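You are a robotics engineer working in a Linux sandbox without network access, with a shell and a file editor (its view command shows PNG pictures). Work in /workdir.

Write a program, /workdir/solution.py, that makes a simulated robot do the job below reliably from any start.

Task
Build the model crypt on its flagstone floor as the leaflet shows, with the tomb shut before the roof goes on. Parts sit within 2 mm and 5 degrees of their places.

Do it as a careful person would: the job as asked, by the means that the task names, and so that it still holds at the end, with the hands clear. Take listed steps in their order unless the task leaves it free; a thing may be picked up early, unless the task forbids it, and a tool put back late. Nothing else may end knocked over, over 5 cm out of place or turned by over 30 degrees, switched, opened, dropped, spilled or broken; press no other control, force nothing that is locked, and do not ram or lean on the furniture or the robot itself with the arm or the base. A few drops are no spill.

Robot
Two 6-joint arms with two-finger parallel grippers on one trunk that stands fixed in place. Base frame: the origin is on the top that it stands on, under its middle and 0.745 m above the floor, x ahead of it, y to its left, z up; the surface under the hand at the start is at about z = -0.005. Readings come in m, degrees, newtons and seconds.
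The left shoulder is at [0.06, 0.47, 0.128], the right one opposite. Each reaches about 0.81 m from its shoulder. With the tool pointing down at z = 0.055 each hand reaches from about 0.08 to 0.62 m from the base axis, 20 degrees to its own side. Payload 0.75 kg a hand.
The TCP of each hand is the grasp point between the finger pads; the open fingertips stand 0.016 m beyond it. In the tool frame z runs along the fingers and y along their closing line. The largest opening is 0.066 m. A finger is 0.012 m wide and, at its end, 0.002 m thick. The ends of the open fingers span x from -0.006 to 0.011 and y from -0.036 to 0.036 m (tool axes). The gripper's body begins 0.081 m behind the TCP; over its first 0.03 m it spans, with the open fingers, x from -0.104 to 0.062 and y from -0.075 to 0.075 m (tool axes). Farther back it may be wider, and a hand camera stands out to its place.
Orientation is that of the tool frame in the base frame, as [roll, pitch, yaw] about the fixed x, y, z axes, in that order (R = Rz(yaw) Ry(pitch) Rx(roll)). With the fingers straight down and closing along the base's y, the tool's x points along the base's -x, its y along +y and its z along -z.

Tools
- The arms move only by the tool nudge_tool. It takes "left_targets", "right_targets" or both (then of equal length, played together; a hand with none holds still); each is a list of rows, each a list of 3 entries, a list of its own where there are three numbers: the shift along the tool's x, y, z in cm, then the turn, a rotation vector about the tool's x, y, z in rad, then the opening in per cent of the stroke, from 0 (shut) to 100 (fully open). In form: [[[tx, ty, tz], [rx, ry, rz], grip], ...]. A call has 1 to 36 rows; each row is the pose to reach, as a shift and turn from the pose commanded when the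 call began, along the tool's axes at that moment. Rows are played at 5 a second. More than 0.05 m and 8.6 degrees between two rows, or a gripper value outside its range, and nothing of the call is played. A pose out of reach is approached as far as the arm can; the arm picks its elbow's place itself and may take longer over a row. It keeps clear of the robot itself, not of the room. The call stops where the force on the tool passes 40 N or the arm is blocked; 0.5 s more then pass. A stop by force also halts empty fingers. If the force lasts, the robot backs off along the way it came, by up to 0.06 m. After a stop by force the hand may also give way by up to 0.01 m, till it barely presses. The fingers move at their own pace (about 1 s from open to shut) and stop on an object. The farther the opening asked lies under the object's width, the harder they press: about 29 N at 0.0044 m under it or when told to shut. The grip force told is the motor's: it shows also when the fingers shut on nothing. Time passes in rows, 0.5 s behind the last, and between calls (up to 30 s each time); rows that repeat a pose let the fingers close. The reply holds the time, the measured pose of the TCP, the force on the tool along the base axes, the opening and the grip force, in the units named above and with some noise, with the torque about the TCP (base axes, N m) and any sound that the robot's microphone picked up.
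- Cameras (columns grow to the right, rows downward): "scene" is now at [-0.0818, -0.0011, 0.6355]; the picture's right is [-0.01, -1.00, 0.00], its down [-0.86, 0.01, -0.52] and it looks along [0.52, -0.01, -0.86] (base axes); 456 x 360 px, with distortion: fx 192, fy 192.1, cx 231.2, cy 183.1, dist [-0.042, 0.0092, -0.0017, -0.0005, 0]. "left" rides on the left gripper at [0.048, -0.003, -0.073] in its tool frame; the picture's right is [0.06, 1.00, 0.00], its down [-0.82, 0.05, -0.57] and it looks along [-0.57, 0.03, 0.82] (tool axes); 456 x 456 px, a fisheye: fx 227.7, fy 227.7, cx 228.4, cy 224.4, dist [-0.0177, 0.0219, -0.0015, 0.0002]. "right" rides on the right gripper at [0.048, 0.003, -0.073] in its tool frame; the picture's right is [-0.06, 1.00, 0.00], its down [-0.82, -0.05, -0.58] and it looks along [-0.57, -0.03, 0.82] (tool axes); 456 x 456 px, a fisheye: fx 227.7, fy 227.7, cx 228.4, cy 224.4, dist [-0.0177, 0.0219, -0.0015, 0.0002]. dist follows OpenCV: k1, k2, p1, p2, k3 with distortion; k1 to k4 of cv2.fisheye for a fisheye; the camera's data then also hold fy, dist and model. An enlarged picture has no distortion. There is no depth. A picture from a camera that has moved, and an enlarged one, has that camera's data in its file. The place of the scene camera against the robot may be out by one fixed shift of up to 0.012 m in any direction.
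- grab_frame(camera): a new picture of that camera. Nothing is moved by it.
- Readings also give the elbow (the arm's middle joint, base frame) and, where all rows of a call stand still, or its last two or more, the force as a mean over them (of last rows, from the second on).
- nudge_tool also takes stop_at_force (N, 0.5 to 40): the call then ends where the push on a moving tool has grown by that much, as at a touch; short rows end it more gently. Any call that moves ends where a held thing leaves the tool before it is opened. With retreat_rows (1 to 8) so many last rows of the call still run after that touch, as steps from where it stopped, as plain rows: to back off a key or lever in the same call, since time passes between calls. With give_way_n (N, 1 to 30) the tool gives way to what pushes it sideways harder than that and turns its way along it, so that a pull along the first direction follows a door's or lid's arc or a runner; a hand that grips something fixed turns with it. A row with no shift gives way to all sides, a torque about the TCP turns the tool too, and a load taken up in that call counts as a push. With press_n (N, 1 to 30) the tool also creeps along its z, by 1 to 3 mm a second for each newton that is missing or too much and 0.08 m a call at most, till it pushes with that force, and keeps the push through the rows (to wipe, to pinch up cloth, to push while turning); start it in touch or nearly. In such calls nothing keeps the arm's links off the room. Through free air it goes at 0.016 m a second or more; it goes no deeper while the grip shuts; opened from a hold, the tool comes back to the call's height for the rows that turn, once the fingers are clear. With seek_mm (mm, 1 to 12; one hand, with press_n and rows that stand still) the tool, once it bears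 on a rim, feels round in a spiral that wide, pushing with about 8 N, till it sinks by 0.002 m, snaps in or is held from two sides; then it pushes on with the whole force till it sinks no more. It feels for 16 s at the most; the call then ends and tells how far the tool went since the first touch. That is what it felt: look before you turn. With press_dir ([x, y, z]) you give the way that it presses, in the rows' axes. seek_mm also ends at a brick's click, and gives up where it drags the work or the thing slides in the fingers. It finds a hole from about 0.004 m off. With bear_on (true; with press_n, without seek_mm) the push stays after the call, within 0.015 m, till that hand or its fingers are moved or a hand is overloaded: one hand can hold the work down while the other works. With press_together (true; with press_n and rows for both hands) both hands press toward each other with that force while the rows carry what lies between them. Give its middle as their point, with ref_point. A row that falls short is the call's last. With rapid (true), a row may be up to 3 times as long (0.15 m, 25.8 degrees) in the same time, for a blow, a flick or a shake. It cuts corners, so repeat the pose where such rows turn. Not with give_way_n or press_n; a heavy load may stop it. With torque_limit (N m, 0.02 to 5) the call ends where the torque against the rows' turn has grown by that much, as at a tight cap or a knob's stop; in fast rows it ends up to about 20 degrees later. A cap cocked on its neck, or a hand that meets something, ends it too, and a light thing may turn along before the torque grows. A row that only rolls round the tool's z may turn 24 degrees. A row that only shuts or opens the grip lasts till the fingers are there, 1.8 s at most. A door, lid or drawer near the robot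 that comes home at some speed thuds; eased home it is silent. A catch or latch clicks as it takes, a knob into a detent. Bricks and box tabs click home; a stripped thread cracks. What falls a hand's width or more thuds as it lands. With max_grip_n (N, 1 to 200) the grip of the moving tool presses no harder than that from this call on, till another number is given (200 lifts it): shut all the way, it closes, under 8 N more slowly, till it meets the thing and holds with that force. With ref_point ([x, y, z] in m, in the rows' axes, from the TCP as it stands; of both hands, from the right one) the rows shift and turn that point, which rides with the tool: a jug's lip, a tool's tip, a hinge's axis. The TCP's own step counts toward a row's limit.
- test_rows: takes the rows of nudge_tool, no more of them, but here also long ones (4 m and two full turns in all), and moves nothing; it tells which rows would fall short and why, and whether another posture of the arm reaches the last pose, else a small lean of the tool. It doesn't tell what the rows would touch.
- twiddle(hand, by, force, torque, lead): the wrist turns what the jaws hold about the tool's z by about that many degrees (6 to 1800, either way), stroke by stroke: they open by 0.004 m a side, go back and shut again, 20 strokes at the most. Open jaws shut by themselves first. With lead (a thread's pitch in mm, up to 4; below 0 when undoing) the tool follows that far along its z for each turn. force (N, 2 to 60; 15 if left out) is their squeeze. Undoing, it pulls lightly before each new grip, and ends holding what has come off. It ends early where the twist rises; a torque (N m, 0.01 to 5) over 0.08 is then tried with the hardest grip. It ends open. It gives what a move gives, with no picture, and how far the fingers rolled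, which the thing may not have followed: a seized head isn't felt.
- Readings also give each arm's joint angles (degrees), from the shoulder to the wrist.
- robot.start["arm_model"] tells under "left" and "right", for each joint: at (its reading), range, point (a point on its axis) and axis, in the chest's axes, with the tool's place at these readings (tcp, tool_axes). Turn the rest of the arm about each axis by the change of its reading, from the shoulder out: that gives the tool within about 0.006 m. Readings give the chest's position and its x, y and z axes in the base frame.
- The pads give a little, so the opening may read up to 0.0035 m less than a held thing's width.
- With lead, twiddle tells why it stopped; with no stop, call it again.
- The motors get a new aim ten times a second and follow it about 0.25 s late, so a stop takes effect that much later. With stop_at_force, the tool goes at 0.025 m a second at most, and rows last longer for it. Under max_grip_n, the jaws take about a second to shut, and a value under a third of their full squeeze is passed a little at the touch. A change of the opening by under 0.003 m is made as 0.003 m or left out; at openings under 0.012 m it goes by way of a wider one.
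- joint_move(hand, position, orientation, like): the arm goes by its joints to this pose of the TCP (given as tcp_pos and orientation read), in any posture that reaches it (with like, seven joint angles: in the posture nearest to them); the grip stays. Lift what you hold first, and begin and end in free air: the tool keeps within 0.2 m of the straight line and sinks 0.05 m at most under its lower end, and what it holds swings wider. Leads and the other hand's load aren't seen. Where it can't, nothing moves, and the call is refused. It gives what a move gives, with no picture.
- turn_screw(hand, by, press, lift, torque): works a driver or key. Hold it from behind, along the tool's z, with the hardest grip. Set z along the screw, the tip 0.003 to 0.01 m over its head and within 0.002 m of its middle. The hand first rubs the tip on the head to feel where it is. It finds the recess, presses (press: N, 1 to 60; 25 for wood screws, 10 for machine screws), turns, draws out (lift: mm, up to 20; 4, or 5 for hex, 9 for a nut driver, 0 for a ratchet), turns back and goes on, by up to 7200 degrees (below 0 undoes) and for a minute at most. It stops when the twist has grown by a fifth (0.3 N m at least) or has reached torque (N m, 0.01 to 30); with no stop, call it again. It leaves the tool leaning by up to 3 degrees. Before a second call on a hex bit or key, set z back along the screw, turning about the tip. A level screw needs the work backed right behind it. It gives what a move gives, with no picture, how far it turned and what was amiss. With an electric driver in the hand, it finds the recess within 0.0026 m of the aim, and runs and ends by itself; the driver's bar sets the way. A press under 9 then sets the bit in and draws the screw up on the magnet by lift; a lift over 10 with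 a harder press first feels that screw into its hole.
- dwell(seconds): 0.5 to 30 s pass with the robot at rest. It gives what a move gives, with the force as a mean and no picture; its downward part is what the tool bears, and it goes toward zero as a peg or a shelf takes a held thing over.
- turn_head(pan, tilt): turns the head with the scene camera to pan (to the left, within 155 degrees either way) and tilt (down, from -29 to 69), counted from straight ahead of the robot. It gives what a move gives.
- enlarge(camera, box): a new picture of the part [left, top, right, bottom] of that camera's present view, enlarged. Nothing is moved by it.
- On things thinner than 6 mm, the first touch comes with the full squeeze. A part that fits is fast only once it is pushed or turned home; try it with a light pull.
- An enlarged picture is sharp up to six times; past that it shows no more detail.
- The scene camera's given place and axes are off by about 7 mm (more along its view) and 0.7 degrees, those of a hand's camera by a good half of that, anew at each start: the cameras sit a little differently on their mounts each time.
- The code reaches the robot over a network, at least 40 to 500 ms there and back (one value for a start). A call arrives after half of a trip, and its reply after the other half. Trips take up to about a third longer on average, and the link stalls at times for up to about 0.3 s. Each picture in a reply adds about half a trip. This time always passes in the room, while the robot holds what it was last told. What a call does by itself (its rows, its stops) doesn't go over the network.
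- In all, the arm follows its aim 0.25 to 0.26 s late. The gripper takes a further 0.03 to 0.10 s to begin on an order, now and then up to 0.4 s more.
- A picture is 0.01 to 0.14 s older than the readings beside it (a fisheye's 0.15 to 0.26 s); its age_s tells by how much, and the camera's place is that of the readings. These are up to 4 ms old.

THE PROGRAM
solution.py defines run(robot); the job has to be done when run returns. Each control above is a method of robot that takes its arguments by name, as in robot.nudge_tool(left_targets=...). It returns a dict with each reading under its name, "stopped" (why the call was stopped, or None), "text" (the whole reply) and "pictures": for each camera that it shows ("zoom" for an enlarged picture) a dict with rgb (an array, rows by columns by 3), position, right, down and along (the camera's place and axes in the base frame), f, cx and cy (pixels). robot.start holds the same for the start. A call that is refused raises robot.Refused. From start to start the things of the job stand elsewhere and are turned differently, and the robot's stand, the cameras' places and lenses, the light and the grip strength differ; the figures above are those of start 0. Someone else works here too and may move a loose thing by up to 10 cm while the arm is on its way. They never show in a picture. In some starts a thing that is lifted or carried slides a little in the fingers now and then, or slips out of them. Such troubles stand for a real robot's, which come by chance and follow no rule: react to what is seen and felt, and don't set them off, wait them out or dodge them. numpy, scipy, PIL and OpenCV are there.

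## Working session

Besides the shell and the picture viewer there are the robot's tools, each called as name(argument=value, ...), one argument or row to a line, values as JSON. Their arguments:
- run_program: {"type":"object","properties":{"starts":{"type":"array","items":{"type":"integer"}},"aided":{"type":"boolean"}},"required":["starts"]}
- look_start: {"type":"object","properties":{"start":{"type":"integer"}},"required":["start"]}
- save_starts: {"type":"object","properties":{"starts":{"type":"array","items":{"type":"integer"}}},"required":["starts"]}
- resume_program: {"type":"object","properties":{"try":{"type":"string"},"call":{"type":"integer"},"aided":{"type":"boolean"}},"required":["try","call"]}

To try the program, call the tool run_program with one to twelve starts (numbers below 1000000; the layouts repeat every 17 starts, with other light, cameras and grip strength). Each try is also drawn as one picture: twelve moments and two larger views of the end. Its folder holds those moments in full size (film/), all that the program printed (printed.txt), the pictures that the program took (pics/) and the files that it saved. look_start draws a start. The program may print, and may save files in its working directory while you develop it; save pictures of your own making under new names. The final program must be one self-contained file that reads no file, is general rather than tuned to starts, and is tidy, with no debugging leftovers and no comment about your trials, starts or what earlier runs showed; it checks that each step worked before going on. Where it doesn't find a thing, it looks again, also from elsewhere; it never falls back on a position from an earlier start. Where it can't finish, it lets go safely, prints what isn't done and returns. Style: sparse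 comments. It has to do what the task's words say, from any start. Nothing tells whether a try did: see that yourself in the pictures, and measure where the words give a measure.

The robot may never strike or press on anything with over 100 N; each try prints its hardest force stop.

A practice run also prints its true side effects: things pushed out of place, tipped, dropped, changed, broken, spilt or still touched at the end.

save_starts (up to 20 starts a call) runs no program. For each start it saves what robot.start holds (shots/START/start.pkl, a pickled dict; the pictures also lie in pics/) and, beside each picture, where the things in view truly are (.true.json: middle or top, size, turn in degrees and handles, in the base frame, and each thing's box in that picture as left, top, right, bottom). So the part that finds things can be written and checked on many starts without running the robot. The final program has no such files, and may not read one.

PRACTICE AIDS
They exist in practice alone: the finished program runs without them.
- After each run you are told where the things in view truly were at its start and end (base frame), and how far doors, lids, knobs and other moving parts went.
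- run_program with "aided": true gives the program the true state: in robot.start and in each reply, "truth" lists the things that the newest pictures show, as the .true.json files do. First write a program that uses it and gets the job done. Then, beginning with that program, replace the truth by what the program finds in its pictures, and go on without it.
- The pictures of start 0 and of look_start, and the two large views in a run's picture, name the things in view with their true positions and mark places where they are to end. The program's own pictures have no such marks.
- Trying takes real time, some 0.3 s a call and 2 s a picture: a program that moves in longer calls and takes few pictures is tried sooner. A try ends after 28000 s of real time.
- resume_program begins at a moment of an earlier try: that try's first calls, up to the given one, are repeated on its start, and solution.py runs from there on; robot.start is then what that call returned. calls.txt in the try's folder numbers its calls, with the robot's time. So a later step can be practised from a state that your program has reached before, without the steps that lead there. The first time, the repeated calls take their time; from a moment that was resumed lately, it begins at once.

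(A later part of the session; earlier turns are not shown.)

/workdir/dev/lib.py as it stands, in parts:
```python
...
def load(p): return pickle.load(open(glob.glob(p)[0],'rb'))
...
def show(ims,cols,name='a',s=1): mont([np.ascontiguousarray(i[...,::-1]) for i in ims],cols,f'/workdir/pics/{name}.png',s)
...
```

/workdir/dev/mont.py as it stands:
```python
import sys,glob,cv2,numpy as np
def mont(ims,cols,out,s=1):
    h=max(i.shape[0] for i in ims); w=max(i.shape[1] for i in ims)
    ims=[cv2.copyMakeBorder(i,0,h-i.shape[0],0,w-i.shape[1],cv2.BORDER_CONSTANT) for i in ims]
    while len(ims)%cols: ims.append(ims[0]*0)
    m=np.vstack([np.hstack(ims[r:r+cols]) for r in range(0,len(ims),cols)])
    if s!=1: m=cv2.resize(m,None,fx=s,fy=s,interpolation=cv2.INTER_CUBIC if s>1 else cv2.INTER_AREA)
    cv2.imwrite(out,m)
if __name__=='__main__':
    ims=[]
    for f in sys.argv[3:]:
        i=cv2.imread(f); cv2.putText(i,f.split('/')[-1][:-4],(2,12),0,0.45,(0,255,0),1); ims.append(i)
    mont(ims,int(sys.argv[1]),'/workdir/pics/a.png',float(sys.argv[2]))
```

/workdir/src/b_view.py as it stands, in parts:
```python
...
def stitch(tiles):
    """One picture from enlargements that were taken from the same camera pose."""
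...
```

run_program(
  starts=[102,103,104,105,106,107,108,109,110,111,112,113],
  aided=true,
)

```text
start 102: the program ran to its end; ended at 8 s after 22 calls; force stops 0; side effects: none; picture: runs/010_start102/film.png
truly, at the start (base frame, m): crypt floor middle [0.428, 0.026, 0.008], turned 89.0 degrees; crypt pillar middle [0.286, 0.022, 0.036], turned 66.0 degrees; crypt pillar middle [0.143, 0.215, 0.001], turned -32.0 degrees; crypt pillar middle [0.24, -0.036, 0.036], turned -88.0 degrees; crypt pillar middle [0.282, 0.321, 0.043], turned -88.0 degrees; crypt pillar middle [0.24, 0.136, 0.01], turned 36.0 degrees; crypt pillar middle [0.184, 0.104, 0.027], turned 97.0 degrees; plain wall middle [0.467, 0.255, 0.033], turned -88.0 degrees; window wall middle [0.351, -0.179, 0.033], turned -88.0 degrees; window wall middle [0.418, 0.254, 0.033], turned -88.0 degrees; plain wall middle [0.301, -0.18, 0.033], turned -88.0 degrees; barred wall middle [0.368, 0.252, 0.033], turned -88.0 degrees; door wall middle [0.251, -0.182, 0.033], turned -88.0 degrees; stone tomb middle [0.323, 0.386, 0.01], turned -88.0 degrees; tomb lid middle [0.47, 0.43, 0.01], turned -170.0 degrees; stone well middle [0.099, 0.324, 0.002], turned 124.0 degrees
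truly, at the end (base frame, m): crypt floor middle [0.428, 0.026, 0.008], turned 89.0 degrees; crypt pillar middle [0.286, 0.022, 0.036], turned 66.0 degrees; crypt pillar middle [0.143, 0.215, 0.001], turned -32.0 degrees; crypt pillar middle [0.24, -0.036, 0.036], turned -88.0 degrees; crypt pillar middle [0.282, 0.321, 0.043], turned -88.0 degrees; crypt pillar middle [0.24, 0.136, 0.01], turned 36.0 degrees; crypt pillar middle [0.184, 0.104, 0.027], turned 97.0 degrees; plain wall middle [0.467, 0.255, 0.033], turned -88.0 degrees; window wall middle [0.351, -0.179, 0.033], turned -88.0 degrees; window wall middle [0.418, 0.254, 0.033], turned -88.0 degrees; plain wall middle [0.301, -0.18, 0.033], turned -88.0 degrees; barred wall middle [0.368, 0.252, 0.033], turned -88.0 degrees; door wall middle [0.251, -0.182, 0.033], turned -88.0 degrees; stone tomb middle [0.323, 0.386, 0.01], turned -88.0 degrees; tomb lid middle [0.47, 0.43, 0.01], turned -170.0 degrees; stone well middle [0.099, 0.324, 0.002], turned 124.0 degrees

start 103: the program ran to its end; ended at 8 s after 22 calls; force stops 0; side effects: none; picture: runs/010_start103/film.png
truly, at the start (base frame, m): crypt floor middle [0.4, 0.037, 0.016], turned 175.0 degrees; crypt pillar middle [0.173, 0.158, 0.034], turned 29.0 degrees; crypt pillar middle [0.177, 0.294, 0.034], turned -71.0 degrees; crypt pillar middle [0.139, 0.19, 0.009], turned -53.0 degrees; crypt pillar middle [0.283, 0.328, 0.05], turned -91.0 degrees; crypt pillar middle [0.256, 0.161, 0.043], turned 33.0 degrees; crypt pillar middle [0.221, 0.095, 0.043], turned 101.0 degrees; plain wall middle [0.465, 0.252, 0.041], turned -91.0 degrees; window wall middle [0.325, -0.175, 0.041], turned -91.0 degrees;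 window wall middle [0.415, 0.253, 0.041], turned -91.0 degrees; plain wall middle [0.275, -0.173, 0.041], turned -91.0 degrees; barred wall middle [0.365, 0.255, 0.041], turned -91.0 degrees; door wall middle [0.225, -0.172, 0.041], turned -91.0 degrees; stone tomb middle [0.319, 0.408, 0.018], turned -68.0 degrees; tomb lid middle [0.46, 0.387, 0.017], turned -15.0 degrees; stone well middle [0.208, 0.4, 0.019], turned -24.0 degrees
truly, at the end (base frame, m): crypt floor middle [0.4, 0.037, 0.016], turned 175.0 degrees; crypt pillar middle [0.173, 0.158, 0.034], turned 29.0 degrees; crypt pillar middle [0.177, 0.294, 0.034], turned -71.0 degrees; crypt pillar middle [0.139, 0.19, 0.009], turned -53.0 degrees; crypt pillar middle [0.283, 0.328, 0.05], turned -91.0 degrees; crypt pillar middle [0.256, 0.161, 0.043], turned 33.0 degrees; crypt pillar middle [0.221, 0.095, 0.043], turned 101.0 degrees; plain wall middle [0.465, 0.252, 0.041], turned -91.0 degrees; window wall middle [0.325, -0.175, 0.041], turned -91.0 degrees; window wall middle [0.415, 0.253, 0.041], turned -91.0 degrees; plain wall middle [0.275, -0.173, 0.041], turned -91.0 degrees; barred wall middle [0.365, 0.255, 0.041], turned -91.0 degrees; door wall middle [0.225, -0.172, 0.041], turned -91.0 degrees; stone tomb middle [0.319, 0.408, 0.018], turned -68.0 degrees; tomb lid middle [0.46, 0.387, 0.017], turned -15.0 degrees; stone well middle [0.208, 0.4, 0.019], turned -24.0 degrees

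start 104: the program ran to its end; ended at 16 s after 22 calls; force stops 0; side effects: none; picture: runs/010_start104/film.png
truly, at the start (base frame, m): crypt floor middle [0.414, -0.023, 0.01], turned -8.0 degrees; crypt pillar middle [0.139, 0.236, 0.003], turned -72.0 degrees; crypt pillar middle [0.199, 0.13, 0.037], turned 177.0 degrees; crypt pillar middle [0.301, 0.094, 0.037], turned -28.0 degrees; crypt pillar middle [0.213, 0.045, 0.037], turned -125.0 degrees; crypt pillar middle [0.322, 0.113, 0.012], turned -109.0 degrees; crypt pillar middle [0.239, 0.147, 0.037], turned -15.0 degrees; plain wall middle [0.464, 0.241, 0.035], turned -85.0 degrees; window wall middle [0.374, -0.199, 0.035], turned -85.0 degrees; window wall middle [0.414, 0.236, 0.035], turned -85.0 degrees; plain wall middle [0.324, -0.204, 0.035], turned -85.0 degrees; barred wall middle [0.364, 0.231, 0.035], turned -85.0 degrees; door wall middle [0.274, -0.209, 0.035], turned -85.0 degrees; stone tomb middle [0.312, 0.362, 0.012], turned -85.0 degrees; tomb lid middle [0.412, 0.373, 0.011], turned -37.0 degrees; stone well middle [0.093, 0.272, 0.004], turned 106.0 degrees
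truly, at the end (base frame, m): crypt floor middle [0.414, -0.023, 0.01], turned -8.0 degrees; crypt pillar middle [0.139, 0.236, 0.003], turned -72.0 degrees; crypt pillar middle [0.199, 0.13, 0.037], turned 177.0 degrees; crypt pillar middle [0.301, 0.094, 0.037], turned -28.0 degrees; crypt pillar middle [0.213, 0.045, 0.037], turned -125.0 degrees; crypt pillar middle [0.322, 0.113, 0.012], turned -109.0 degrees; crypt pillar middle [0.239, 0.147, 0.037], turned -15.0 degrees; plain wall middle [0.464, 0.241, 0.035], turned -85.0 degrees; window wall middle [0.374, -0.199, 0.035], turned -85.0 degrees; window wall middle [0.414, 0.236, 0.035], turned -85.0 degrees; plain wall middle [0.324, -0.204, 0.035], turned -85.0 degrees; barred wall middle [0.364, 0.231, 0.035], turned -85.0 degrees; door wall middle [0.274, -0.209, 0.035], turned -85.0 degrees; stone tomb middle [0.312, 0.362, 0.012], turned -85.0 degrees; tomb lid middle [0.412, 0.373, 0.011], turned -37.0 degrees; stone well middle [0.093, 0.272, 0.004], turned 106.0 degrees

start 105: the program ran to its end; ended at 8 s after 22 calls; force stops 0; side effects: none; picture: runs/010_start105/film.png
truly, at the start (base frame, m): crypt floor middle [0.438, -0.018, 0.014], turned -85.0 degrees; crypt pillar middle [0.283, -0.038, 0.041], turned -118.0 degrees; crypt pillar middle [0.277, -0.13, 0.041], turned -135.0 degrees; crypt pillar middle [0.32, -0.129, 0.041], turned 108.0 degrees; crypt pillar middle [0.151, -0.066, 0.007], turned -66.0 degrees; crypt pillar middle [0.236, 0.116, 0.041], turned 105.0 degrees; crypt pillar middle [0.316, 0.017, 0.041], turned -157.0 degrees; plain wall middle [0.463, 0.203, 0.039], turned -86.0 degrees; window wall middle [0.365, -0.235, 0.039],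 turned -86.0 degrees; window wall middle [0.414, 0.199, 0.039], turned -86.0 degrees; plain wall middle [0.315, -0.239, 0.039], turned -86.0 degrees; barred wall middle [0.364, 0.196, 0.039], turned -86.0 degrees; door wall middle [0.265, -0.242, 0.039], turned -86.0 degrees; stone tomb middle [0.303, 0.374, 0.016], turned -94.0 degrees; tomb lid middle [0.334, 0.311, 0.015], turned 157.0 degrees; stone well middle [0.14, 0.356, 0.008], turned 67.0 degrees
truly, at the end (base frame, m): crypt floor middle [0.438, -0.018, 0.014], turned -85.0 degrees; crypt pillar middle [0.283, -0.038, 0.041], turned -118.0 degrees; crypt pillar middle [0.277, -0.13, 0.041], turned -135.0 degrees; crypt pillar middle [0.32, -0.129, 0.041], turned 108.0 degrees; crypt pillar middle [0.151, -0.066, 0.007], turned -66.0 degrees; crypt pillar middle [0.236, 0.116, 0.041], turned 105.0 degrees; crypt pillar middle [0.316, 0.017, 0.041], turned -157.0 degrees; plain wall middle [0.463, 0.203, 0.039], turned -86.0 degrees; window wall middle [0.365, -0.235, 0.039], turned -86.0 degrees; window wall middle [0.414, 0.199, 0.039], turned -86.0 degrees; plain wall middle [0.315, -0.239, 0.039], turned -86.0 degrees; barred wall middle [0.364, 0.196, 0.039], turned -86.0 degrees; door wall middle [0.265, -0.242, 0.039], turned -86.0 degrees; stone tomb middle [0.303, 0.374, 0.016], turned -94.0 degrees; tomb lid middle [0.334, 0.311, 0.015], turned 157.0 degrees; stone well middle [0.14, 0.356, 0.008], turned 67.0 degrees

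start 106: the program ran to its end; ended at 9 s after 22 calls; force stops 0; side effects: none; picture: runs/010_start106/film.png
truly, at the start (base frame, m): crypt floor middle [0.407, 0.009, 0.011], turned -99.0 degrees; crypt pillar middle [0.179, 0.167, 0.029], turned -97.0 degrees; crypt pillar middle [0.145, 0.237, 0.004], turned -112.0 degrees; crypt pillar middle [0.225, -0.026, 0.038], turned -155.0 degrees; crypt pillar middle [0.152, 0.104, 0.004], turned 64.0 degrees; crypt pillar middle [0.246, 0.001, 0.013], turned 62.0 degrees; crypt pillar middle [0.214, 0.091, 0.013], turned -14.0 degrees; plain wall middle [0.47, 0.22, 0.036], turned -86.0 degrees; window wall middle [0.368, -0.217, 0.036], turned -86.0 degrees; window wall middle [0.42, 0.217, 0.036], turned -86.0 degrees; plain wall middle [0.318, -0.22, 0.036], turned -86.0 degrees; barred wall middle [0.37, 0.214, 0.036], turned -86.0 degrees; door wall middle [0.268, -0.224, 0.036], turned -86.0 degrees; stone tomb middle [0.323, 0.371, 0.013], turned -3.0 degrees; tomb lid middle [0.417, 0.325, 0.012], turned -19.0 degrees; stone well middle [0.046, 0.26, 0.005], turned -21.0 degrees
truly, at the end (base frame, m): crypt floor middle [0.407, 0.009, 0.011], turned -99.0 degrees; crypt pillar middle [0.179, 0.167, 0.029], turned -97.0 degrees; crypt pillar middle [0.145, 0.237, 0.004], turned -112.0 degrees; crypt pillar middle [0.225, -0.026, 0.038], turned -155.0 degrees; crypt pillar middle [0.152, 0.104, 0.004], turned 64.0 degrees; crypt pillar middle [0.246, 0.001, 0.013], turned 62.0 degrees; crypt pillar middle [0.214, 0.091, 0.013], turned -14.0 degrees; plain wall middle [0.47, 0.22, 0.036], turned -86.0 degrees; window wall middle [0.368, -0.217, 0.036], turned -86.0 degrees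; window wall middle [0.42, 0.217, 0.036], turned -86.0 degrees; plain wall middle [0.318, -0.22, 0.036], turned -86.0 degrees; barred wall middle [0.37, 0.214, 0.036], turned -86.0 degrees; door wall middle [0.268, -0.224, 0.036], turned -86.0 degrees; stone tomb middle [0.323, 0.371, 0.013], turned -3.0 degrees; tomb lid middle [0.417, 0.325, 0.012], turned -19.0 degrees; stone well middle [0.046, 0.26, 0.005], turned -21.0 degrees

start 107: the program ran to its end; ended at 10 s after 22 calls; force stops 0; side effects: none; picture: runs/010_start107/film.png
truly, at the start (base frame, m): crypt floor middle [0.406, -0.001, 0.009], turned -94.0 degrees; crypt pillar middle [0.24, 0.271, 0.043], turned -91.0 degrees; crypt pillar middle [0.206, 0.062, 0.036], turned -177.0 degrees; crypt pillar middle [0.23, 0.121, 0.036], turned -7.0 degrees; crypt pillar middle [0.141, 0.236, 0.002], turned 80.0 degrees; crypt pillar middle [0.296, 0.121, 0.036], turned -138.0 degrees; crypt pillar middle [0.277, 0.068, 0.036], turned -173.0 degrees; plain wall middle [0.476, 0.197, 0.034], turned -91.0 degrees; window wall middle [0.342, -0.232, 0.034], turned -91.0 degrees; window wall middle [0.426, 0.197, 0.034], turned -91.0 degrees; plain wall middle [0.292, -0.232, 0.034], turned -91.0 degrees; barred wall middle [0.376, 0.198, 0.034], turned -91.0 degrees; door wall middle [0.242, -0.231, 0.034], turned -91.0 degrees; stone tomb middle [0.338, 0.333, 0.011], turned -91.0 degrees; tomb lid middle [0.443, 0.363, 0.01], turned -48.0 degrees; stone well middle [0.269, 0.382, 0.012], turned 175.0 degrees
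truly, at the end (base frame, m): crypt floor middle [0.406, -0.001, 0.009], turned -94.0 degrees; crypt pillar middle [0.24, 0.271, 0.043], turned -91.0 degrees; crypt pillar middle [0.206, 0.062, 0.036], turned -177.0 degrees; crypt pillar middle [0.23, 0.121, 0.036], turned -7.0 degrees; crypt pillar middle [0.141, 0.236, 0.002], turned 80.0 degrees; crypt pillar middle [0.296, 0.121, 0.036], turned -138.0 degrees; crypt pillar middle [0.277, 0.068, 0.036], turned -173.0 degrees; plain wall middle [0.476, 0.197, 0.034], turned -91.0 degrees; window wall middle [0.342, -0.232, 0.034], turned -91.0 degrees; window wall middle [0.426, 0.197, 0.034], turned -91.0 degrees; plain wall middle [0.292, -0.232, 0.034], turned -91.0 degrees; barred wall middle [0.376, 0.198, 0.034], turned -91.0 degrees; door wall middle [0.242, -0.231, 0.034], turned -91.0 degrees; stone tomb middle [0.338, 0.333, 0.011], turned -91.0 degrees; tomb lid middle [0.443, 0.363, 0.01], turned -48.0 degrees; stone well middle [0.269, 0.382, 0.012], turned 175.0 degrees

start 108: the program ran to its end; ended at 17 s after 22 calls; force stops 0; side effects: none; picture: runs/010_start108/film.png
truly, at the start (base frame, m): crypt floor middle [0.335, -0.003, 0.008], turned -88.0 degrees; crypt pillar middle [0.29, 0.14, 0.036], turned -105.0 degrees; crypt pillar middle [0.233, 0.129, 0.036], turned -73.0 degrees; crypt pillar middle [0.228, -0.045, 0.036], turned -143.0 degrees; crypt pillar middle [0.157, 0.238, 0.001], turned 49.0 degrees; crypt pillar middle [0.226, 0.042, 0.036], turned -40.0 degrees; crypt pillar middle [0.144, -0.142, 0.001], turned -80.0 degrees; plain wall middle [0.468, 0.217, 0.033], turned -88.0 degrees; window wall middle [0.351, -0.217, 0.033], turned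 -88.0 degrees; window wall middle [0.418, 0.215, 0.033], turned -88.0 degrees; plain wall middle [0.301, -0.219, 0.033], turned -88.0 degrees; barred wall middle [0.368, 0.213, 0.033], turned -88.0 degrees; door wall middle [0.251, -0.22, 0.033], turned -88.0 degrees; stone tomb middle [0.321, 0.378, 0.01], turned 121.0 degrees; tomb lid middle [0.51, 0.338, 0.01], turned 158.0 degrees; stone well middle [0.149, 0.015, 0.002], turned -48.0 degrees
truly, at the end (base frame, m): crypt floor middle [0.335, -0.003, 0.008], turned -88.0 degrees; crypt pillar middle [0.29, 0.14, 0.036], turned -105.0 degrees; crypt pillar middle [0.233, 0.129, 0.036], turned -73.0 degrees; crypt pillar middle [0.228, -0.045, 0.036], turned -143.0 degrees; crypt pillar middle [0.157, 0.238, 0.001], turned 49.0 degrees; crypt pillar middle [0.226, 0.042, 0.036], turned -40.0 degrees; crypt pillar middle [0.144, -0.142, 0.001], turned -80.0 degrees; plain wall middle [0.468, 0.217, 0.033], turned -88.0 degrees; window wall middle [0.351, -0.217, 0.033], turned -88.0 degrees; window wall middle [0.418, 0.215, 0.033], turned -88.0 degrees; plain wall middle [0.301, -0.219, 0.033], turned -88.0 degrees; barred wall middle [0.368, 0.213, 0.033], turned -88.0 degrees; door wall middle [0.251, -0.22, 0.033], turned -88.0 degrees; stone tomb middle [0.321, 0.378, 0.01], turned 121.0 degrees; tomb lid middle [0.51, 0.338, 0.01], turned 158.0 degrees; stone well middle [0.149, 0.015, 0.002], turned -48.0 degrees

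start 109: the program ran to its end; ended at 15 s after 22 calls; force stops 0; side effects: none; picture: runs/010_start109/film.png
truly, at the start (base frame, m): crypt floor middle [0.308, -0.03, 0.016], turned 170.0 degrees; crypt pillar middle [0.151, 0.105, 0.034], turned 146.0 degrees; crypt pillar middle [0.118, 0.21, 0.009], turned 4.0 degrees; crypt pillar middle [0.175, 0.153, 0.043], turned -43.0 degrees; crypt pillar middle [0.11, 0.247, 0.009], turned -117.0 degrees; crypt pillar middle [0.108, 0.019, 0.009], turned -118.0 degrees; crypt pillar middle [0.226, 0.105, 0.043], turned -115.0 degrees; plain wall middle [0.445, 0.245, 0.041], turned -91.0 degrees; window wall middle [0.306, -0.182, 0.041], turned -91.0 degrees; window wall middle [0.395, 0.246, 0.041], turned -91.0 degrees; plain wall middle [0.257, -0.181, 0.041], turned -91.0 degrees; barred wall middle [0.345, 0.247, 0.041], turned -91.0 degrees; door wall middle [0.207, -0.18, 0.041], turned -91.0 degrees; stone tomb middle [0.316, 0.411, 0.018], turned 152.0 degrees; tomb lid middle [0.449, 0.44, 0.017], turned -42.0 degrees; stone well middle [0.071, 0.325, 0.01], turned 159.0 degrees
truly, at the end (base frame, m): crypt floor middle [0.308, -0.03, 0.016], turned 170.0 degrees; crypt pillar middle [0.151, 0.105, 0.034], turned 146.0 degrees; crypt pillar middle [0.118, 0.21, 0.009], turned 4.0 degrees; crypt pillar middle [0.175, 0.153, 0.043], turned -43.0 degrees; crypt pillar middle [0.11, 0.247, 0.009], turned -117.0 degrees; crypt pillar middle [0.108, 0.019, 0.009], turned -118.0 degrees; crypt pillar middle [0.226, 0.105, 0.043], turned -115.0 degrees; plain wall middle [0.445, 0.245, 0.041], turned -91.0 degrees; window wall middle [0.306, -0.182, 0.041], turned -91.0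 degrees; window wall middle [0.395, 0.246, 0.041], turned -91.0 degrees; plain wall middle [0.257, -0.181, 0.041], turned -91.0 degrees; barred wall middle [0.345, 0.247, 0.041], turned -91.0 degrees; door wall middle [0.207, -0.18, 0.041], turned -91.0 degrees; stone tomb middle [0.316, 0.411, 0.018], turned 152.0 degrees; tomb lid middle [0.449, 0.44, 0.017], turned -42.0 degrees; stone well middle [0.071, 0.325, 0.01], turned 159.0 degrees

start 110: the program ran to its end; ended at 6 s after 22 calls; force stops 0; side effects: none; picture: runs/010_start110/film.png
truly, at the start (base frame, m): crypt floor middle [0.341, 0.056, 0.016], turned -86.0 degrees; crypt pillar middle [0.171, 0.318, 0.034], turned 116.0 degrees; crypt pillar middle [0.209, 0.093, 0.043], turned 87.0 degrees; crypt pillar middle [0.23, 0.231, 0.05], turned -86.0 degrees; crypt pillar middle [0.25, 0.157, 0.018], turned -170.0 degrees; crypt pillar middle [0.146, 0.201, 0.009], turned 90.0 degrees; crypt pillar middle [0.177, 0.158, 0.034], turned 70.0 degrees; plain wall middle [0.464, 0.281, 0.041], turned -86.0 degrees; window wall middle [0.367, -0.158, 0.041], turned -86.0 degrees; window wall middle [0.414, 0.277, 0.041], turned -86.0 degrees; plain wall middle [0.317, -0.162, 0.041], turned -86.0 degrees; barred wall middle [0.364, 0.273, 0.041], turned -86.0 degrees; door wall middle [0.267, -0.166, 0.041], turned -86.0 degrees; stone tomb middle [0.301, 0.412, 0.018], turned -55.0 degrees; tomb lid middle [0.44, 0.415, 0.018], turned -156.0 degrees; stone well middle [0.183, 0.448, 0.019], turned -3.0 degrees
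truly, at the end (base frame, m): crypt floor middle [0.341, 0.056, 0.016], turned -86.0 degrees; crypt pillar middle [0.171, 0.318, 0.034], turned 116.0 degrees; crypt pillar middle [0.209, 0.093, 0.043], turned 87.0 degrees; crypt pillar middle [0.23, 0.231, 0.05], turned -86.0 degrees; crypt pillar middle [0.25, 0.157, 0.018], turned -170.0 degrees; crypt pillar middle [0.146, 0.201, 0.009], turned 90.0 degrees; crypt pillar middle [0.177, 0.158, 0.034], turned 70.0 degrees; plain wall middle [0.464, 0.281, 0.041], turned -86.0 degrees; window wall middle [0.367, -0.158, 0.041], turned -86.0 degrees; window wall middle [0.414, 0.277, 0.041], turned -86.0 degrees; plain wall middle [0.317, -0.162, 0.041], turned -86.0 degrees; barred wall middle [0.364, 0.273, 0.041], turned -86.0 degrees; door wall middle [0.267, -0.166, 0.041], turned -86.0 degrees; stone tomb middle [0.301, 0.412, 0.018], turned -55.0 degrees; tomb lid middle [0.44, 0.415, 0.018], turned -156.0 degrees; stone well middle [0.183, 0.448, 0.019], turned -3.0 degrees

start 111: the program ran to its end; ended at 7 s after 22 calls; force stops 0; side effects: none; picture: runs/010_start111/film.png
truly, at the start (base frame, m): crypt floor middle [0.32, 0.026, 0.009], turned -93.0 degrees; crypt pillar middle [0.148, 0.129, 0.002], turned -122.0 degrees; crypt pillar middle [0.2, 0.278, 0.036], turned -95.0 degrees; crypt pillar middle [0.204, -0.061, 0.036], turned -156.0 degrees; crypt pillar middle [0.287, 0.173, 0.036], turned 179.0 degrees; crypt pillar middle [0.291, 0.263, 0.043], turned -93.0 degrees; crypt pillar middle [0.173, 0.165, 0.027], turned 106.0 degrees; plain wall middle [0.472, 0.233, 0.034], turned -93.0 degrees; window wall middle [0.318, -0.189, 0.034], turned -93.0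 degrees; window wall middle [0.422, 0.236, 0.034], turned -93.0 degrees; plain wall middle [0.269, -0.186, 0.034], turned -93.0 degrees; barred wall middle [0.372, 0.239, 0.034], turned -93.0 degrees; door wall middle [0.219, -0.183, 0.034], turned -93.0 degrees; stone tomb middle [0.325, 0.414, 0.011], turned -77.0 degrees; tomb lid middle [0.438, 0.34, 0.011], turned 111.0 degrees; stone well middle [0.245, 0.424, 0.012], turned 108.0 degrees
truly, at the end (base frame, m): crypt floor middle [0.32, 0.026, 0.009], turned -93.0 degrees; crypt pillar middle [0.148, 0.129, 0.002], turned -122.0 degrees; crypt pillar middle [0.2, 0.278, 0.036], turned -95.0 degrees; crypt pillar middle [0.204, -0.061, 0.036], turned -156.0 degrees; crypt pillar middle [0.287, 0.173, 0.036], turned 179.0 degrees; crypt pillar middle [0.291, 0.263, 0.043], turned -93.0 degrees; crypt pillar middle [0.173, 0.165, 0.027], turned 106.0 degrees; plain wall middle [0.472, 0.233, 0.034], turned -93.0 degrees; window wall middle [0.318, -0.189, 0.034], turned -93.0 degrees; window wall middle [0.422, 0.236, 0.034], turned -93.0 degrees; plain wall middle [0.269, -0.186, 0.034], turned -93.0 degrees; barred wall middle [0.372, 0.239, 0.034], turned -93.0 degrees; door wall middle [0.219, -0.183, 0.034], turned -93.0 degrees; stone tomb middle [0.325, 0.414, 0.011], turned -77.0 degrees; tomb lid middle [0.438, 0.34, 0.011], turned 111.0 degrees; stone well middle [0.245, 0.424, 0.012], turned 108.0 degrees

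start 112: the program ran to its end; ended at 15 s after 22 calls; force stops 0; side effects: none; picture: runs/010_start112/film.png
truly, at the start (base frame, m): crypt floor middle [0.373, 0.018, 0.012], turned 170.0 degrees; crypt pillar middle [0.142, 0.128, 0.005], turned -172.0 degrees; crypt pillar middle [0.197, -0.06, 0.039], turned 163.0 degrees; crypt pillar middle [0.202, -0.004, 0.039], turned 129.0 degrees; crypt pillar middle [0.115, 0.076, 0.005], turned 3.0 degrees; crypt pillar middle [0.121, 0.206, 0.005], turned -82.0 degrees; crypt pillar middle [0.136, 0.177, 0.005], turned 174.0 degrees; plain wall middle [0.455, 0.194, 0.037], turned -89.0 degrees; window wall middle [0.332, -0.238, 0.037], turned -89.0 degrees; window wall middle [0.405, 0.193, 0.037], turned -89.0 degrees; plain wall middle [0.282, -0.239, 0.037], turned -89.0 degrees; barred wall middle [0.355, 0.192, 0.037], turned -89.0 degrees; door wall middle [0.232, -0.24, 0.037], turned -89.0 degrees; stone tomb middle [0.312, 0.326, 0.014], turned -89.0 degrees; tomb lid middle [0.426, 0.32, 0.013], turned -143.0 degrees; stone well middle [0.05, 0.274, 0.006], turned -98.0 degrees
truly, at the end (base frame, m): crypt floor middle [0.373, 0.018, 0.012], turned 170.0 degrees; crypt pillar middle [0.142, 0.128, 0.005], turned -172.0 degrees; crypt pillar middle [0.197, -0.06, 0.039], turned 163.0 degrees; crypt pillar middle [0.202, -0.004, 0.039], turned 129.0 degrees; crypt pillar middle [0.115, 0.076, 0.005], turned 3.0 degrees; crypt pillar middle [0.121, 0.206, 0.005], turned -82.0 degrees; crypt pillar middle [0.136, 0.177, 0.005], turned 174.0 degrees; plain wall middle [0.455, 0.194, 0.037], turned -89.0 degrees; window wall middle [0.332, -0.238, 0.037], turned -89.0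 degrees; window wall middle [0.405, 0.193, 0.037], turned -89.0 degrees; plain wall middle [0.282, -0.239, 0.037], turned -89.0 degrees; barred wall middle [0.355, 0.192, 0.037], turned -89.0 degrees; door wall middle [0.232, -0.24, 0.037], turned -89.0 degrees; stone tomb middle [0.312, 0.326, 0.014], turned -89.0 degrees; tomb lid middle [0.426, 0.32, 0.013], turned -143.0 degrees; stone well middle [0.05, 0.274, 0.006], turned -98.0 degrees

start 113: the program ran to its end; ended at 8 s after 22 calls; force stops 0; side effects: none; picture: runs/010_start113/film.png
truly, at the start (base frame, m): crypt floor middle [0.342, 0.019, 0.011], turned -87.0 degrees; crypt pillar middle [0.125, 0.254, 0.004], turned 84.0 degrees; crypt pillar middle [0.148, 0.163, 0.004], turned -104.0 degrees; crypt pillar middle [0.233, 0.04, 0.038], turned -9.0 degrees; crypt pillar middle [0.193, 0.275, 0.038], turned 174.0 degrees; crypt pillar middle [0.209, 0.096, 0.038], turned -100.0 degrees; crypt pillar middle [0.213, -0.006, 0.038], turned 34.0 degrees; plain wall middle [0.469, 0.242, 0.036], turned -87.0 degrees; window wall middle [0.365, -0.195, 0.036], turned -87.0 degrees; window wall middle [0.419, 0.239, 0.036], turned -87.0 degrees; plain wall middle [0.315, -0.198, 0.036], turned -87.0 degrees; barred wall middle [0.369, 0.236, 0.036], turned -87.0 degrees; door wall middle [0.265, -0.201, 0.036], turned -87.0 degrees; stone tomb middle [0.337, 0.341, 0.013], turned -153.0 degrees; tomb lid middle [0.389, 0.411, 0.012], turned 87.0 degrees; stone well middle [0.05, 0.316, 0.005], turned 99.0 degrees
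truly, at the end (base frame, m): crypt floor middle [0.342, 0.019, 0.011], turned -87.0 degrees; crypt pillar middle [0.125, 0.254, 0.004], turned 84.0 degrees; crypt pillar middle [0.148, 0.163, 0.004], turned -104.0 degrees; crypt pillar middle [0.233, 0.04, 0.038], turned -9.0 degrees; crypt pillar middle [0.193, 0.275, 0.038], turned 174.0 degrees; crypt pillar middle [0.209, 0.096, 0.038], turned -100.0 degrees; crypt pillar middle [0.213, -0.006, 0.038], turned 34.0 degrees; plain wall middle [0.469, 0.242, 0.036], turned -87.0 degrees; window wall middle [0.365, -0.195, 0.036], turned -87.0 degrees; window wall middle [0.419, 0.239, 0.036], turned -87.0 degrees; plain wall middle [0.315, -0.198, 0.036], turned -87.0 degrees; barred wall middle [0.369, 0.236, 0.036], turned -87.0 degrees; door wall middle [0.265, -0.201, 0.036], turned -87.0 degrees; stone tomb middle [0.337, 0.341, 0.013], turned -153.0 degrees; tomb lid middle [0.389, 0.411, 0.012], turned 87.0 degrees; stone well middle [0.05, 0.316, 0.005], turned 99.0 degrees
```

run_program(
  starts=[114,115,116,117,118],
  aided=true,
)

```text
start 114: the program ran to its end; ended at 18 s after 22 calls; force stops 0; side effects: none; picture: runs/011_start114/film.png
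truly, at the start (base frame, m): crypt floor middle [0.401, 0.102, 0.012], turned 176.0 degrees; crypt pillar middle [0.214, 0.237, 0.03], turned -87.0 degrees; crypt pillar middle [0.247, 0.067, 0.039], turned 32.0 degrees; crypt pillar middle [0.202, 0.097, 0.03], turned -78.0 degrees; crypt pillar middle [0.336, 0.338, 0.046], turned -96.0 degrees; crypt pillar middle [0.183, 0.342, 0.005], turned 124.0 degrees; crypt pillar middle [0.169, 0.195, 0.005], turned 126.0 degrees; plain wall middle [0.51, 0.248, 0.037], turned -96.0 degrees; window wall middle [0.338, -0.167, 0.037], turned -96.0 degrees; window wall middle [0.461, 0.253, 0.037], turned -96.0 degrees; plain wall middle [0.288, -0.162, 0.037], turned -96.0 degrees; barred wall middle [0.411, 0.258, 0.037], turned -96.0 degrees; door wall middle [0.238, -0.157, 0.037], turned -96.0 degrees; stone tomb middle [0.365, 0.4, 0.014], turned 153.0 degrees; tomb lid middle [0.554, 0.336, 0.013], turned 24.0 degrees; stone well middle [0.136, 0.32, 0.006], turned 175.0 degrees
truly, at the end (base frame, m): crypt floor middle [0.401, 0.102, 0.012], turned 176.0 degrees; crypt pillar middle [0.214, 0.237, 0.03], turned -87.0 degrees; crypt pillar middle [0.247, 0.067, 0.039], turned 32.0 degrees; crypt pillar middle [0.202, 0.097, 0.03], turned -78.0 degrees; crypt pillar middle [0.336, 0.338, 0.046], turned -96.0 degrees; crypt pillar middle [0.183, 0.342, 0.005], turned 124.0 degrees; crypt pillar middle [0.169, 0.195, 0.005], turned 126.0 degrees; plain wall middle [0.51, 0.248, 0.037], turned -96.0 degrees; window wall middle [0.338, -0.167, 0.037], turned -96.0 degrees; window wall middle [0.461, 0.253, 0.037], turned -96.0 degrees; plain wall middle [0.288, -0.162, 0.037], turned -96.0 degrees; barred wall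 middle [0.411, 0.258, 0.037], turned -96.0 degrees; door wall middle [0.238, -0.157, 0.037], turned -96.0 degrees; stone tomb middle [0.365, 0.4, 0.014], turned 153.0 degrees; tomb lid middle [0.554, 0.336, 0.013], turned 24.0 degrees; stone well middle [0.136, 0.32, 0.006], turned 175.0 degrees

start 115: the program ran to its end; ended at 15 s after 22 calls; force stops 0; side effects: none; picture: runs/011_start115/film.png
truly, at the start (base frame, m): crypt floor middle [0.316, -0.089, 0.009], turned -6.0 degrees; crypt pillar middle [0.213, 0.229, 0.043], turned -90.0 degrees; crypt pillar middle [0.121, -0.028, 0.002], turned -162.0 degrees; crypt pillar middle [0.193, 0.085, 0.036], turned -106.0 degrees; crypt pillar middle [0.157, 0.128, 0.027], turned 132.0 degrees; crypt pillar middle [0.168, 0.177, 0.014], turned 0.0 degrees; crypt pillar middle [0.267, 0.125, 0.043], turned -90.0 degrees; plain wall middle [0.45, 0.156, 0.034], turned -90.0 degrees; window wall middle [0.318, -0.273, 0.034], turned -90.0 degrees; window wall middle [0.4, 0.157, 0.034], turned -90.0 degrees; plain wall middle [0.268, -0.273, 0.034], turned -90.0 degrees; barred wall middle [0.35, 0.157, 0.034], turned -90.0 degrees; door wall middle [0.218, -0.273, 0.034], turned -90.0 degrees; stone tomb middle [0.305, 0.302, 0.011], turned -128.0 degrees; tomb lid middle [0.474, 0.337, 0.01], turned -44.0 degrees; stone well middle [0.117, 0.231, 0.003], turned -96.0 degrees
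truly, at the end (base frame, m): crypt floor middle [0.316, -0.089, 0.009], turned -6.0 degrees; crypt pillar middle [0.213, 0.229, 0.043], turned -90.0 degrees; crypt pillar middle [0.121, -0.028, 0.002], turned -162.0 degrees; crypt pillar middle [0.193, 0.085, 0.036], turned -106.0 degrees; crypt pillar middle [0.157, 0.128, 0.027], turned 132.0 degrees; crypt pillar middle [0.168, 0.177, 0.014], turned 0.0 degrees; crypt pillar middle [0.267, 0.125, 0.043], turned -90.0 degrees; plain wall middle [0.45, 0.156, 0.034], turned -90.0 degrees; window wall middle [0.318, -0.273, 0.034], turned -90.0 degrees; window wall middle [0.4, 0.157, 0.034], turned -90.0 degrees; plain wall middle [0.268, -0.273, 0.034], turned -90.0 degrees; barred wall middle [0.35, 0.157, 0.034], turned -90.0 degrees; door wall middle [0.218, -0.273, 0.034], turned -90.0 degrees; stone tomb middle [0.305, 0.302, 0.011], turned -128.0 degrees; tomb lid middle [0.474, 0.337, 0.01], turned -44.0 degrees; stone well middle [0.117, 0.231, 0.003], turned -96.0 degrees

start 116: the program ran to its end; ended at 8 s after 22 calls; force stops 0; side effects: none; picture: runs/011_start116/film.png
truly, at the start (base frame, m): crypt floor middle [0.427, 0.025, 0.013], turned -174.0 degrees; crypt pillar middle [0.151, 0.138, 0.006], turned -23.0 degrees; crypt pillar middle [0.223, 0.002, 0.015], turned -154.0 degrees; crypt pillar middle [0.351, 0.25, 0.028], turned 0.0 degrees; crypt pillar middle [0.227, 0.038, 0.04], turned 73.0 degrees; crypt pillar middle [0.291, -0.006, 0.015], turned -170.0 degrees; crypt pillar middle [0.284, 0.098, 0.015], turned 43.0 degrees; plain wall middle [0.479, 0.206, 0.038], turned -90.0 degrees; window wall middle [0.35, -0.224, 0.038], turned -90.0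 degrees; window wall middle [0.429, 0.206, 0.038], turned -90.0 degrees; plain wall middle [0.3, -0.224, 0.038], turned -90.0 degrees; barred wall middle [0.379, 0.206, 0.038], turned -90.0 degrees; door wall middle [0.25, -0.224, 0.038], turned -90.0 degrees; stone tomb middle [0.326, 0.366, 0.015], turned 70.0 degrees; tomb lid middle [0.45, 0.359, 0.015], turned 138.0 degrees; stone well middle [0.127, 0.306, 0.007], turned -144.0 degrees
truly, at the end (base frame, m): crypt floor middle [0.427, 0.025, 0.013], turned -174.0 degrees; crypt pillar middle [0.151, 0.138, 0.006], turned -23.0 degrees; crypt pillar middle [0.223, 0.002, 0.015], turned -154.0 degrees; crypt pillar middle [0.351, 0.25, 0.028], turned 0.0 degrees; crypt pillar middle [0.227, 0.038, 0.04], turned 73.0 degrees; crypt pillar middle [0.291, -0.006, 0.015], turned -170.0 degrees; crypt pillar middle [0.284, 0.098, 0.015], turned 43.0 degrees; plain wall middle [0.479, 0.206, 0.038], turned -90.0 degrees; window wall middle [0.35, -0.224, 0.038], turned -90.0 degrees; window wall middle [0.429, 0.206, 0.038], turned -90.0 degrees; plain wall middle [0.3, -0.224, 0.038], turned -90.0 degrees; barred wall middle [0.379, 0.206, 0.038], turned -90.0 degrees; door wall middle [0.25, -0.224, 0.038], turned -90.0 degrees; stone tomb middle [0.326, 0.366, 0.015], turned 70.0 degrees; tomb lid middle [0.45, 0.359, 0.015], turned 138.0 degrees; stone well middle [0.127, 0.306, 0.007], turned -144.0 degrees

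start 117: the program ran to its end; ended at 10 s after 22 calls; force stops 0; side effects: none; picture: runs/011_start117/film.png
truly, at the start (base frame, m): crypt floor middle [0.333, -0.102, 0.015], turned -8.0 degrees; crypt pillar middle [0.136, 0.103, 0.008], turned 146.0 degrees; crypt pillar middle [0.267, 0.014, 0.042], turned -95.0 degrees; crypt pillar middle [0.132, 0.054, 0.008], turned -44.0 degrees; crypt pillar middle [0.194, -0.005, 0.042], turned -104.0 degrees; crypt pillar middle [0.165, 0.16, 0.033], turned 77.0 degrees; crypt pillar middle [0.132, -0.163, 0.008], turned 115.0 degrees; plain wall middle [0.46, 0.138, 0.04], turned -92.0 degrees; window wall middle [0.314, -0.287, 0.04], turned -92.0 degrees; window wall middle [0.41, 0.14, 0.04], turned -92.0 degrees; plain wall middle [0.264, -0.286, 0.04], turned -92.0 degrees; barred wall middle [0.36, 0.141, 0.04], turned -92.0 degrees; door wall middle [0.214, -0.284, 0.04], turned -92.0 degrees; stone tomb middle [0.325, 0.278, 0.017], turned -92.0 degrees; tomb lid middle [0.396, 0.239, 0.016], turned -165.0 degrees; stone well middle [0.196, 0.316, 0.018], turned -19.0 degrees
truly, at the end (base frame, m): crypt floor middle [0.333, -0.102, 0.015], turned -8.0 degrees; crypt pillar middle [0.136, 0.103, 0.008], turned 146.0 degrees; crypt pillar middle [0.267, 0.014, 0.042], turned -95.0 degrees; crypt pillar middle [0.132, 0.054, 0.008], turned -44.0 degrees; crypt pillar middle [0.194, -0.005, 0.042], turned -104.0 degrees; crypt pillar middle [0.165, 0.16, 0.033], turned 77.0 degrees; crypt pillar middle [0.132, -0.163, 0.008], turned 115.0 degrees; plain wall middle [0.46, 0.138, 0.04], turned -92.0 degrees; window wall middle [0.314, -0.287, 0.04], turned -92.0 degrees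; window wall middle [0.41, 0.14, 0.04], turned -92.0 degrees; plain wall middle [0.264, -0.286, 0.04], turned -92.0 degrees; barred wall middle [0.36, 0.141, 0.04], turned -92.0 degrees; door wall middle [0.214, -0.284, 0.04], turned -92.0 degrees; stone tomb middle [0.325, 0.278, 0.017], turned -92.0 degrees; tomb lid middle [0.396, 0.239, 0.016], turned -165.0 degrees; stone well middle [0.196, 0.316, 0.018], turned -19.0 degrees

start 118: the program ran to its end; ended at 8 s after 22 calls; force stops 0; side effects: none; picture: runs/011_start118/film.png
truly, at the start (base frame, m): crypt floor middle [0.393, -0.037, 0.015], turned -90.0 degrees; crypt pillar middle [0.22, 0.018, 0.042], turned -50.0 degrees; crypt pillar middle [0.199, -0.048, 0.042], turned -170.0 degrees; crypt pillar middle [0.124, 0.039, 0.008], turned 71.0 degrees; crypt pillar middle [0.26, 0.248, 0.049], turned -87.0 degrees; crypt pillar middle [0.213, 0.1, 0.042], turned -154.0 degrees; crypt pillar middle [0.275, 0.05, 0.042], turned 74.0 degrees; plain wall middle [0.446, 0.185, 0.04], turned -87.0 degrees; window wall middle [0.337, -0.25, 0.04], turned -87.0 degrees; window wall middle [0.396, 0.183, 0.04], turned -87.0 degrees; plain wall middle [0.287, -0.253, 0.04], turned -87.0 degrees; barred wall middle [0.346, 0.18, 0.04], turned -87.0 degrees; door wall middle [0.237, -0.255, 0.04], turned -87.0 degrees; stone tomb middle [0.3, 0.313, 0.017], turned -87.0 degrees; tomb lid middle [0.401, 0.319, 0.016], turned 150.0 degrees; stone well middle [0.117, 0.149, 0.009], turned 171.0 degrees
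truly, at the end (base frame, m): crypt floor middle [0.393, -0.037, 0.015], turned -90.0 degrees; crypt pillar middle [0.22, 0.018, 0.042], turned -50.0 degrees; crypt pillar middle [0.199, -0.048, 0.042], turned -170.0 degrees; crypt pillar middle [0.124, 0.039, 0.008], turned 71.0 degrees; crypt pillar middle [0.26, 0.248, 0.049], turned -87.0 degrees; crypt pillar middle [0.213, 0.1, 0.042], turned -154.0 degrees; crypt pillar middle [0.275, 0.05, 0.042], turned 74.0 degrees; plain wall middle [0.446, 0.185, 0.04], turned -87.0 degrees; window wall middle [0.337, -0.25, 0.04], turned -87.0 degrees; window wall middle [0.396, 0.183, 0.04], turned -87.0 degrees; plain wall middle [0.287, -0.253, 0.04], turned -87.0 degrees; barred wall middle [0.346, 0.18, 0.04], turned -87.0 degrees; door wall middle [0.237, -0.255, 0.04], turned -87.0 degrees; stone tomb middle [0.3, 0.313, 0.017], turned -87.0 degrees; tomb lid middle [0.401, 0.319, 0.016], turned 150.0 degrees; stone well middle [0.117, 0.149, 0.009], turned 171.0 degrees
```

```bash
cd /workdir/dev && rm -f ../pics/a.png
cat > t1.py <<'EOF'
from lib import *
ims=[]
for f in sorted(glob.glob('../runs/01[01]_start*/o.pkl')):
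    d=load(f); ims.append(d['wide']['rgb'][40:300,40:440])
show(ims,5)
EOF
python3 t1.py
```

```text
(no output)
```

View /workdir/pics/a.png

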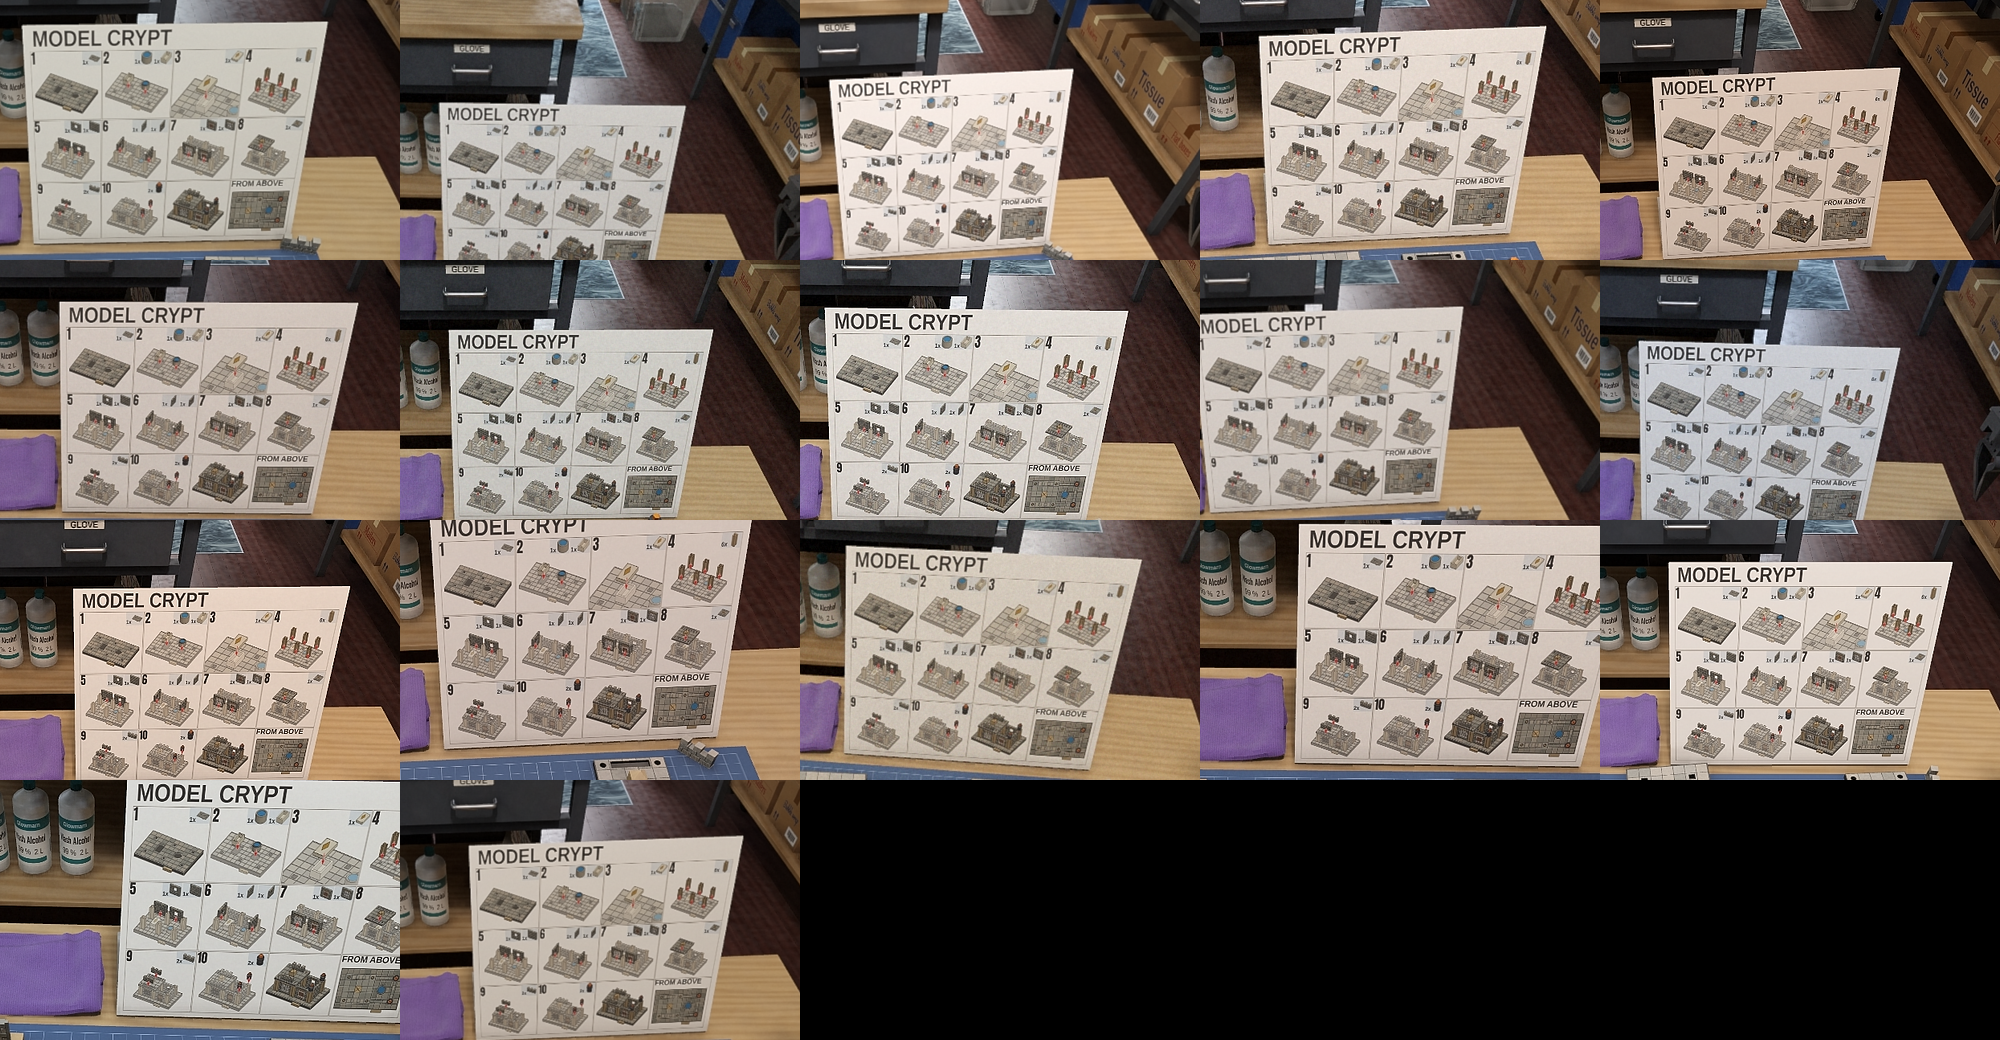

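```bash
cd /workdir/dev && rm -f ../pics/a.png && cat > t1.py <<'EOF'
from lib import *
ims=[]
fs=sorted(glob.glob('../runs/01[01]_start*/o.pkl'))
L=[stitch(load(f)['leaf'])['rgb'] for f in fs]
ref=L[3]; sift=cv2.SIFT_create(); k0,d0=sift.detectAndCompute(ref,None)
tot=0;W=0
for im in L:
    k,d=sift.detectAndCompute(im,None); m=[a for a,b in cv2.BFMatcher().knnMatch(d,d0,k=2) if a.distance<.7*b.distance]
    H,_=cv2.findHomography(np.float32([k[a.queryIdx].pt for a in m]),np.float32([k0[a.trainIdx].pt for a in m]),cv2.RANSAC,2)
    w=cv2.warpPerspective(im,H,ref.shape[1::-1]); ims.append(w)
ims=[ref[::3,::3]]+[i[120:260,70:560] for i in ims]
show(ims,4)
EOF
python3 t1.py
```

```text
(no output)
```

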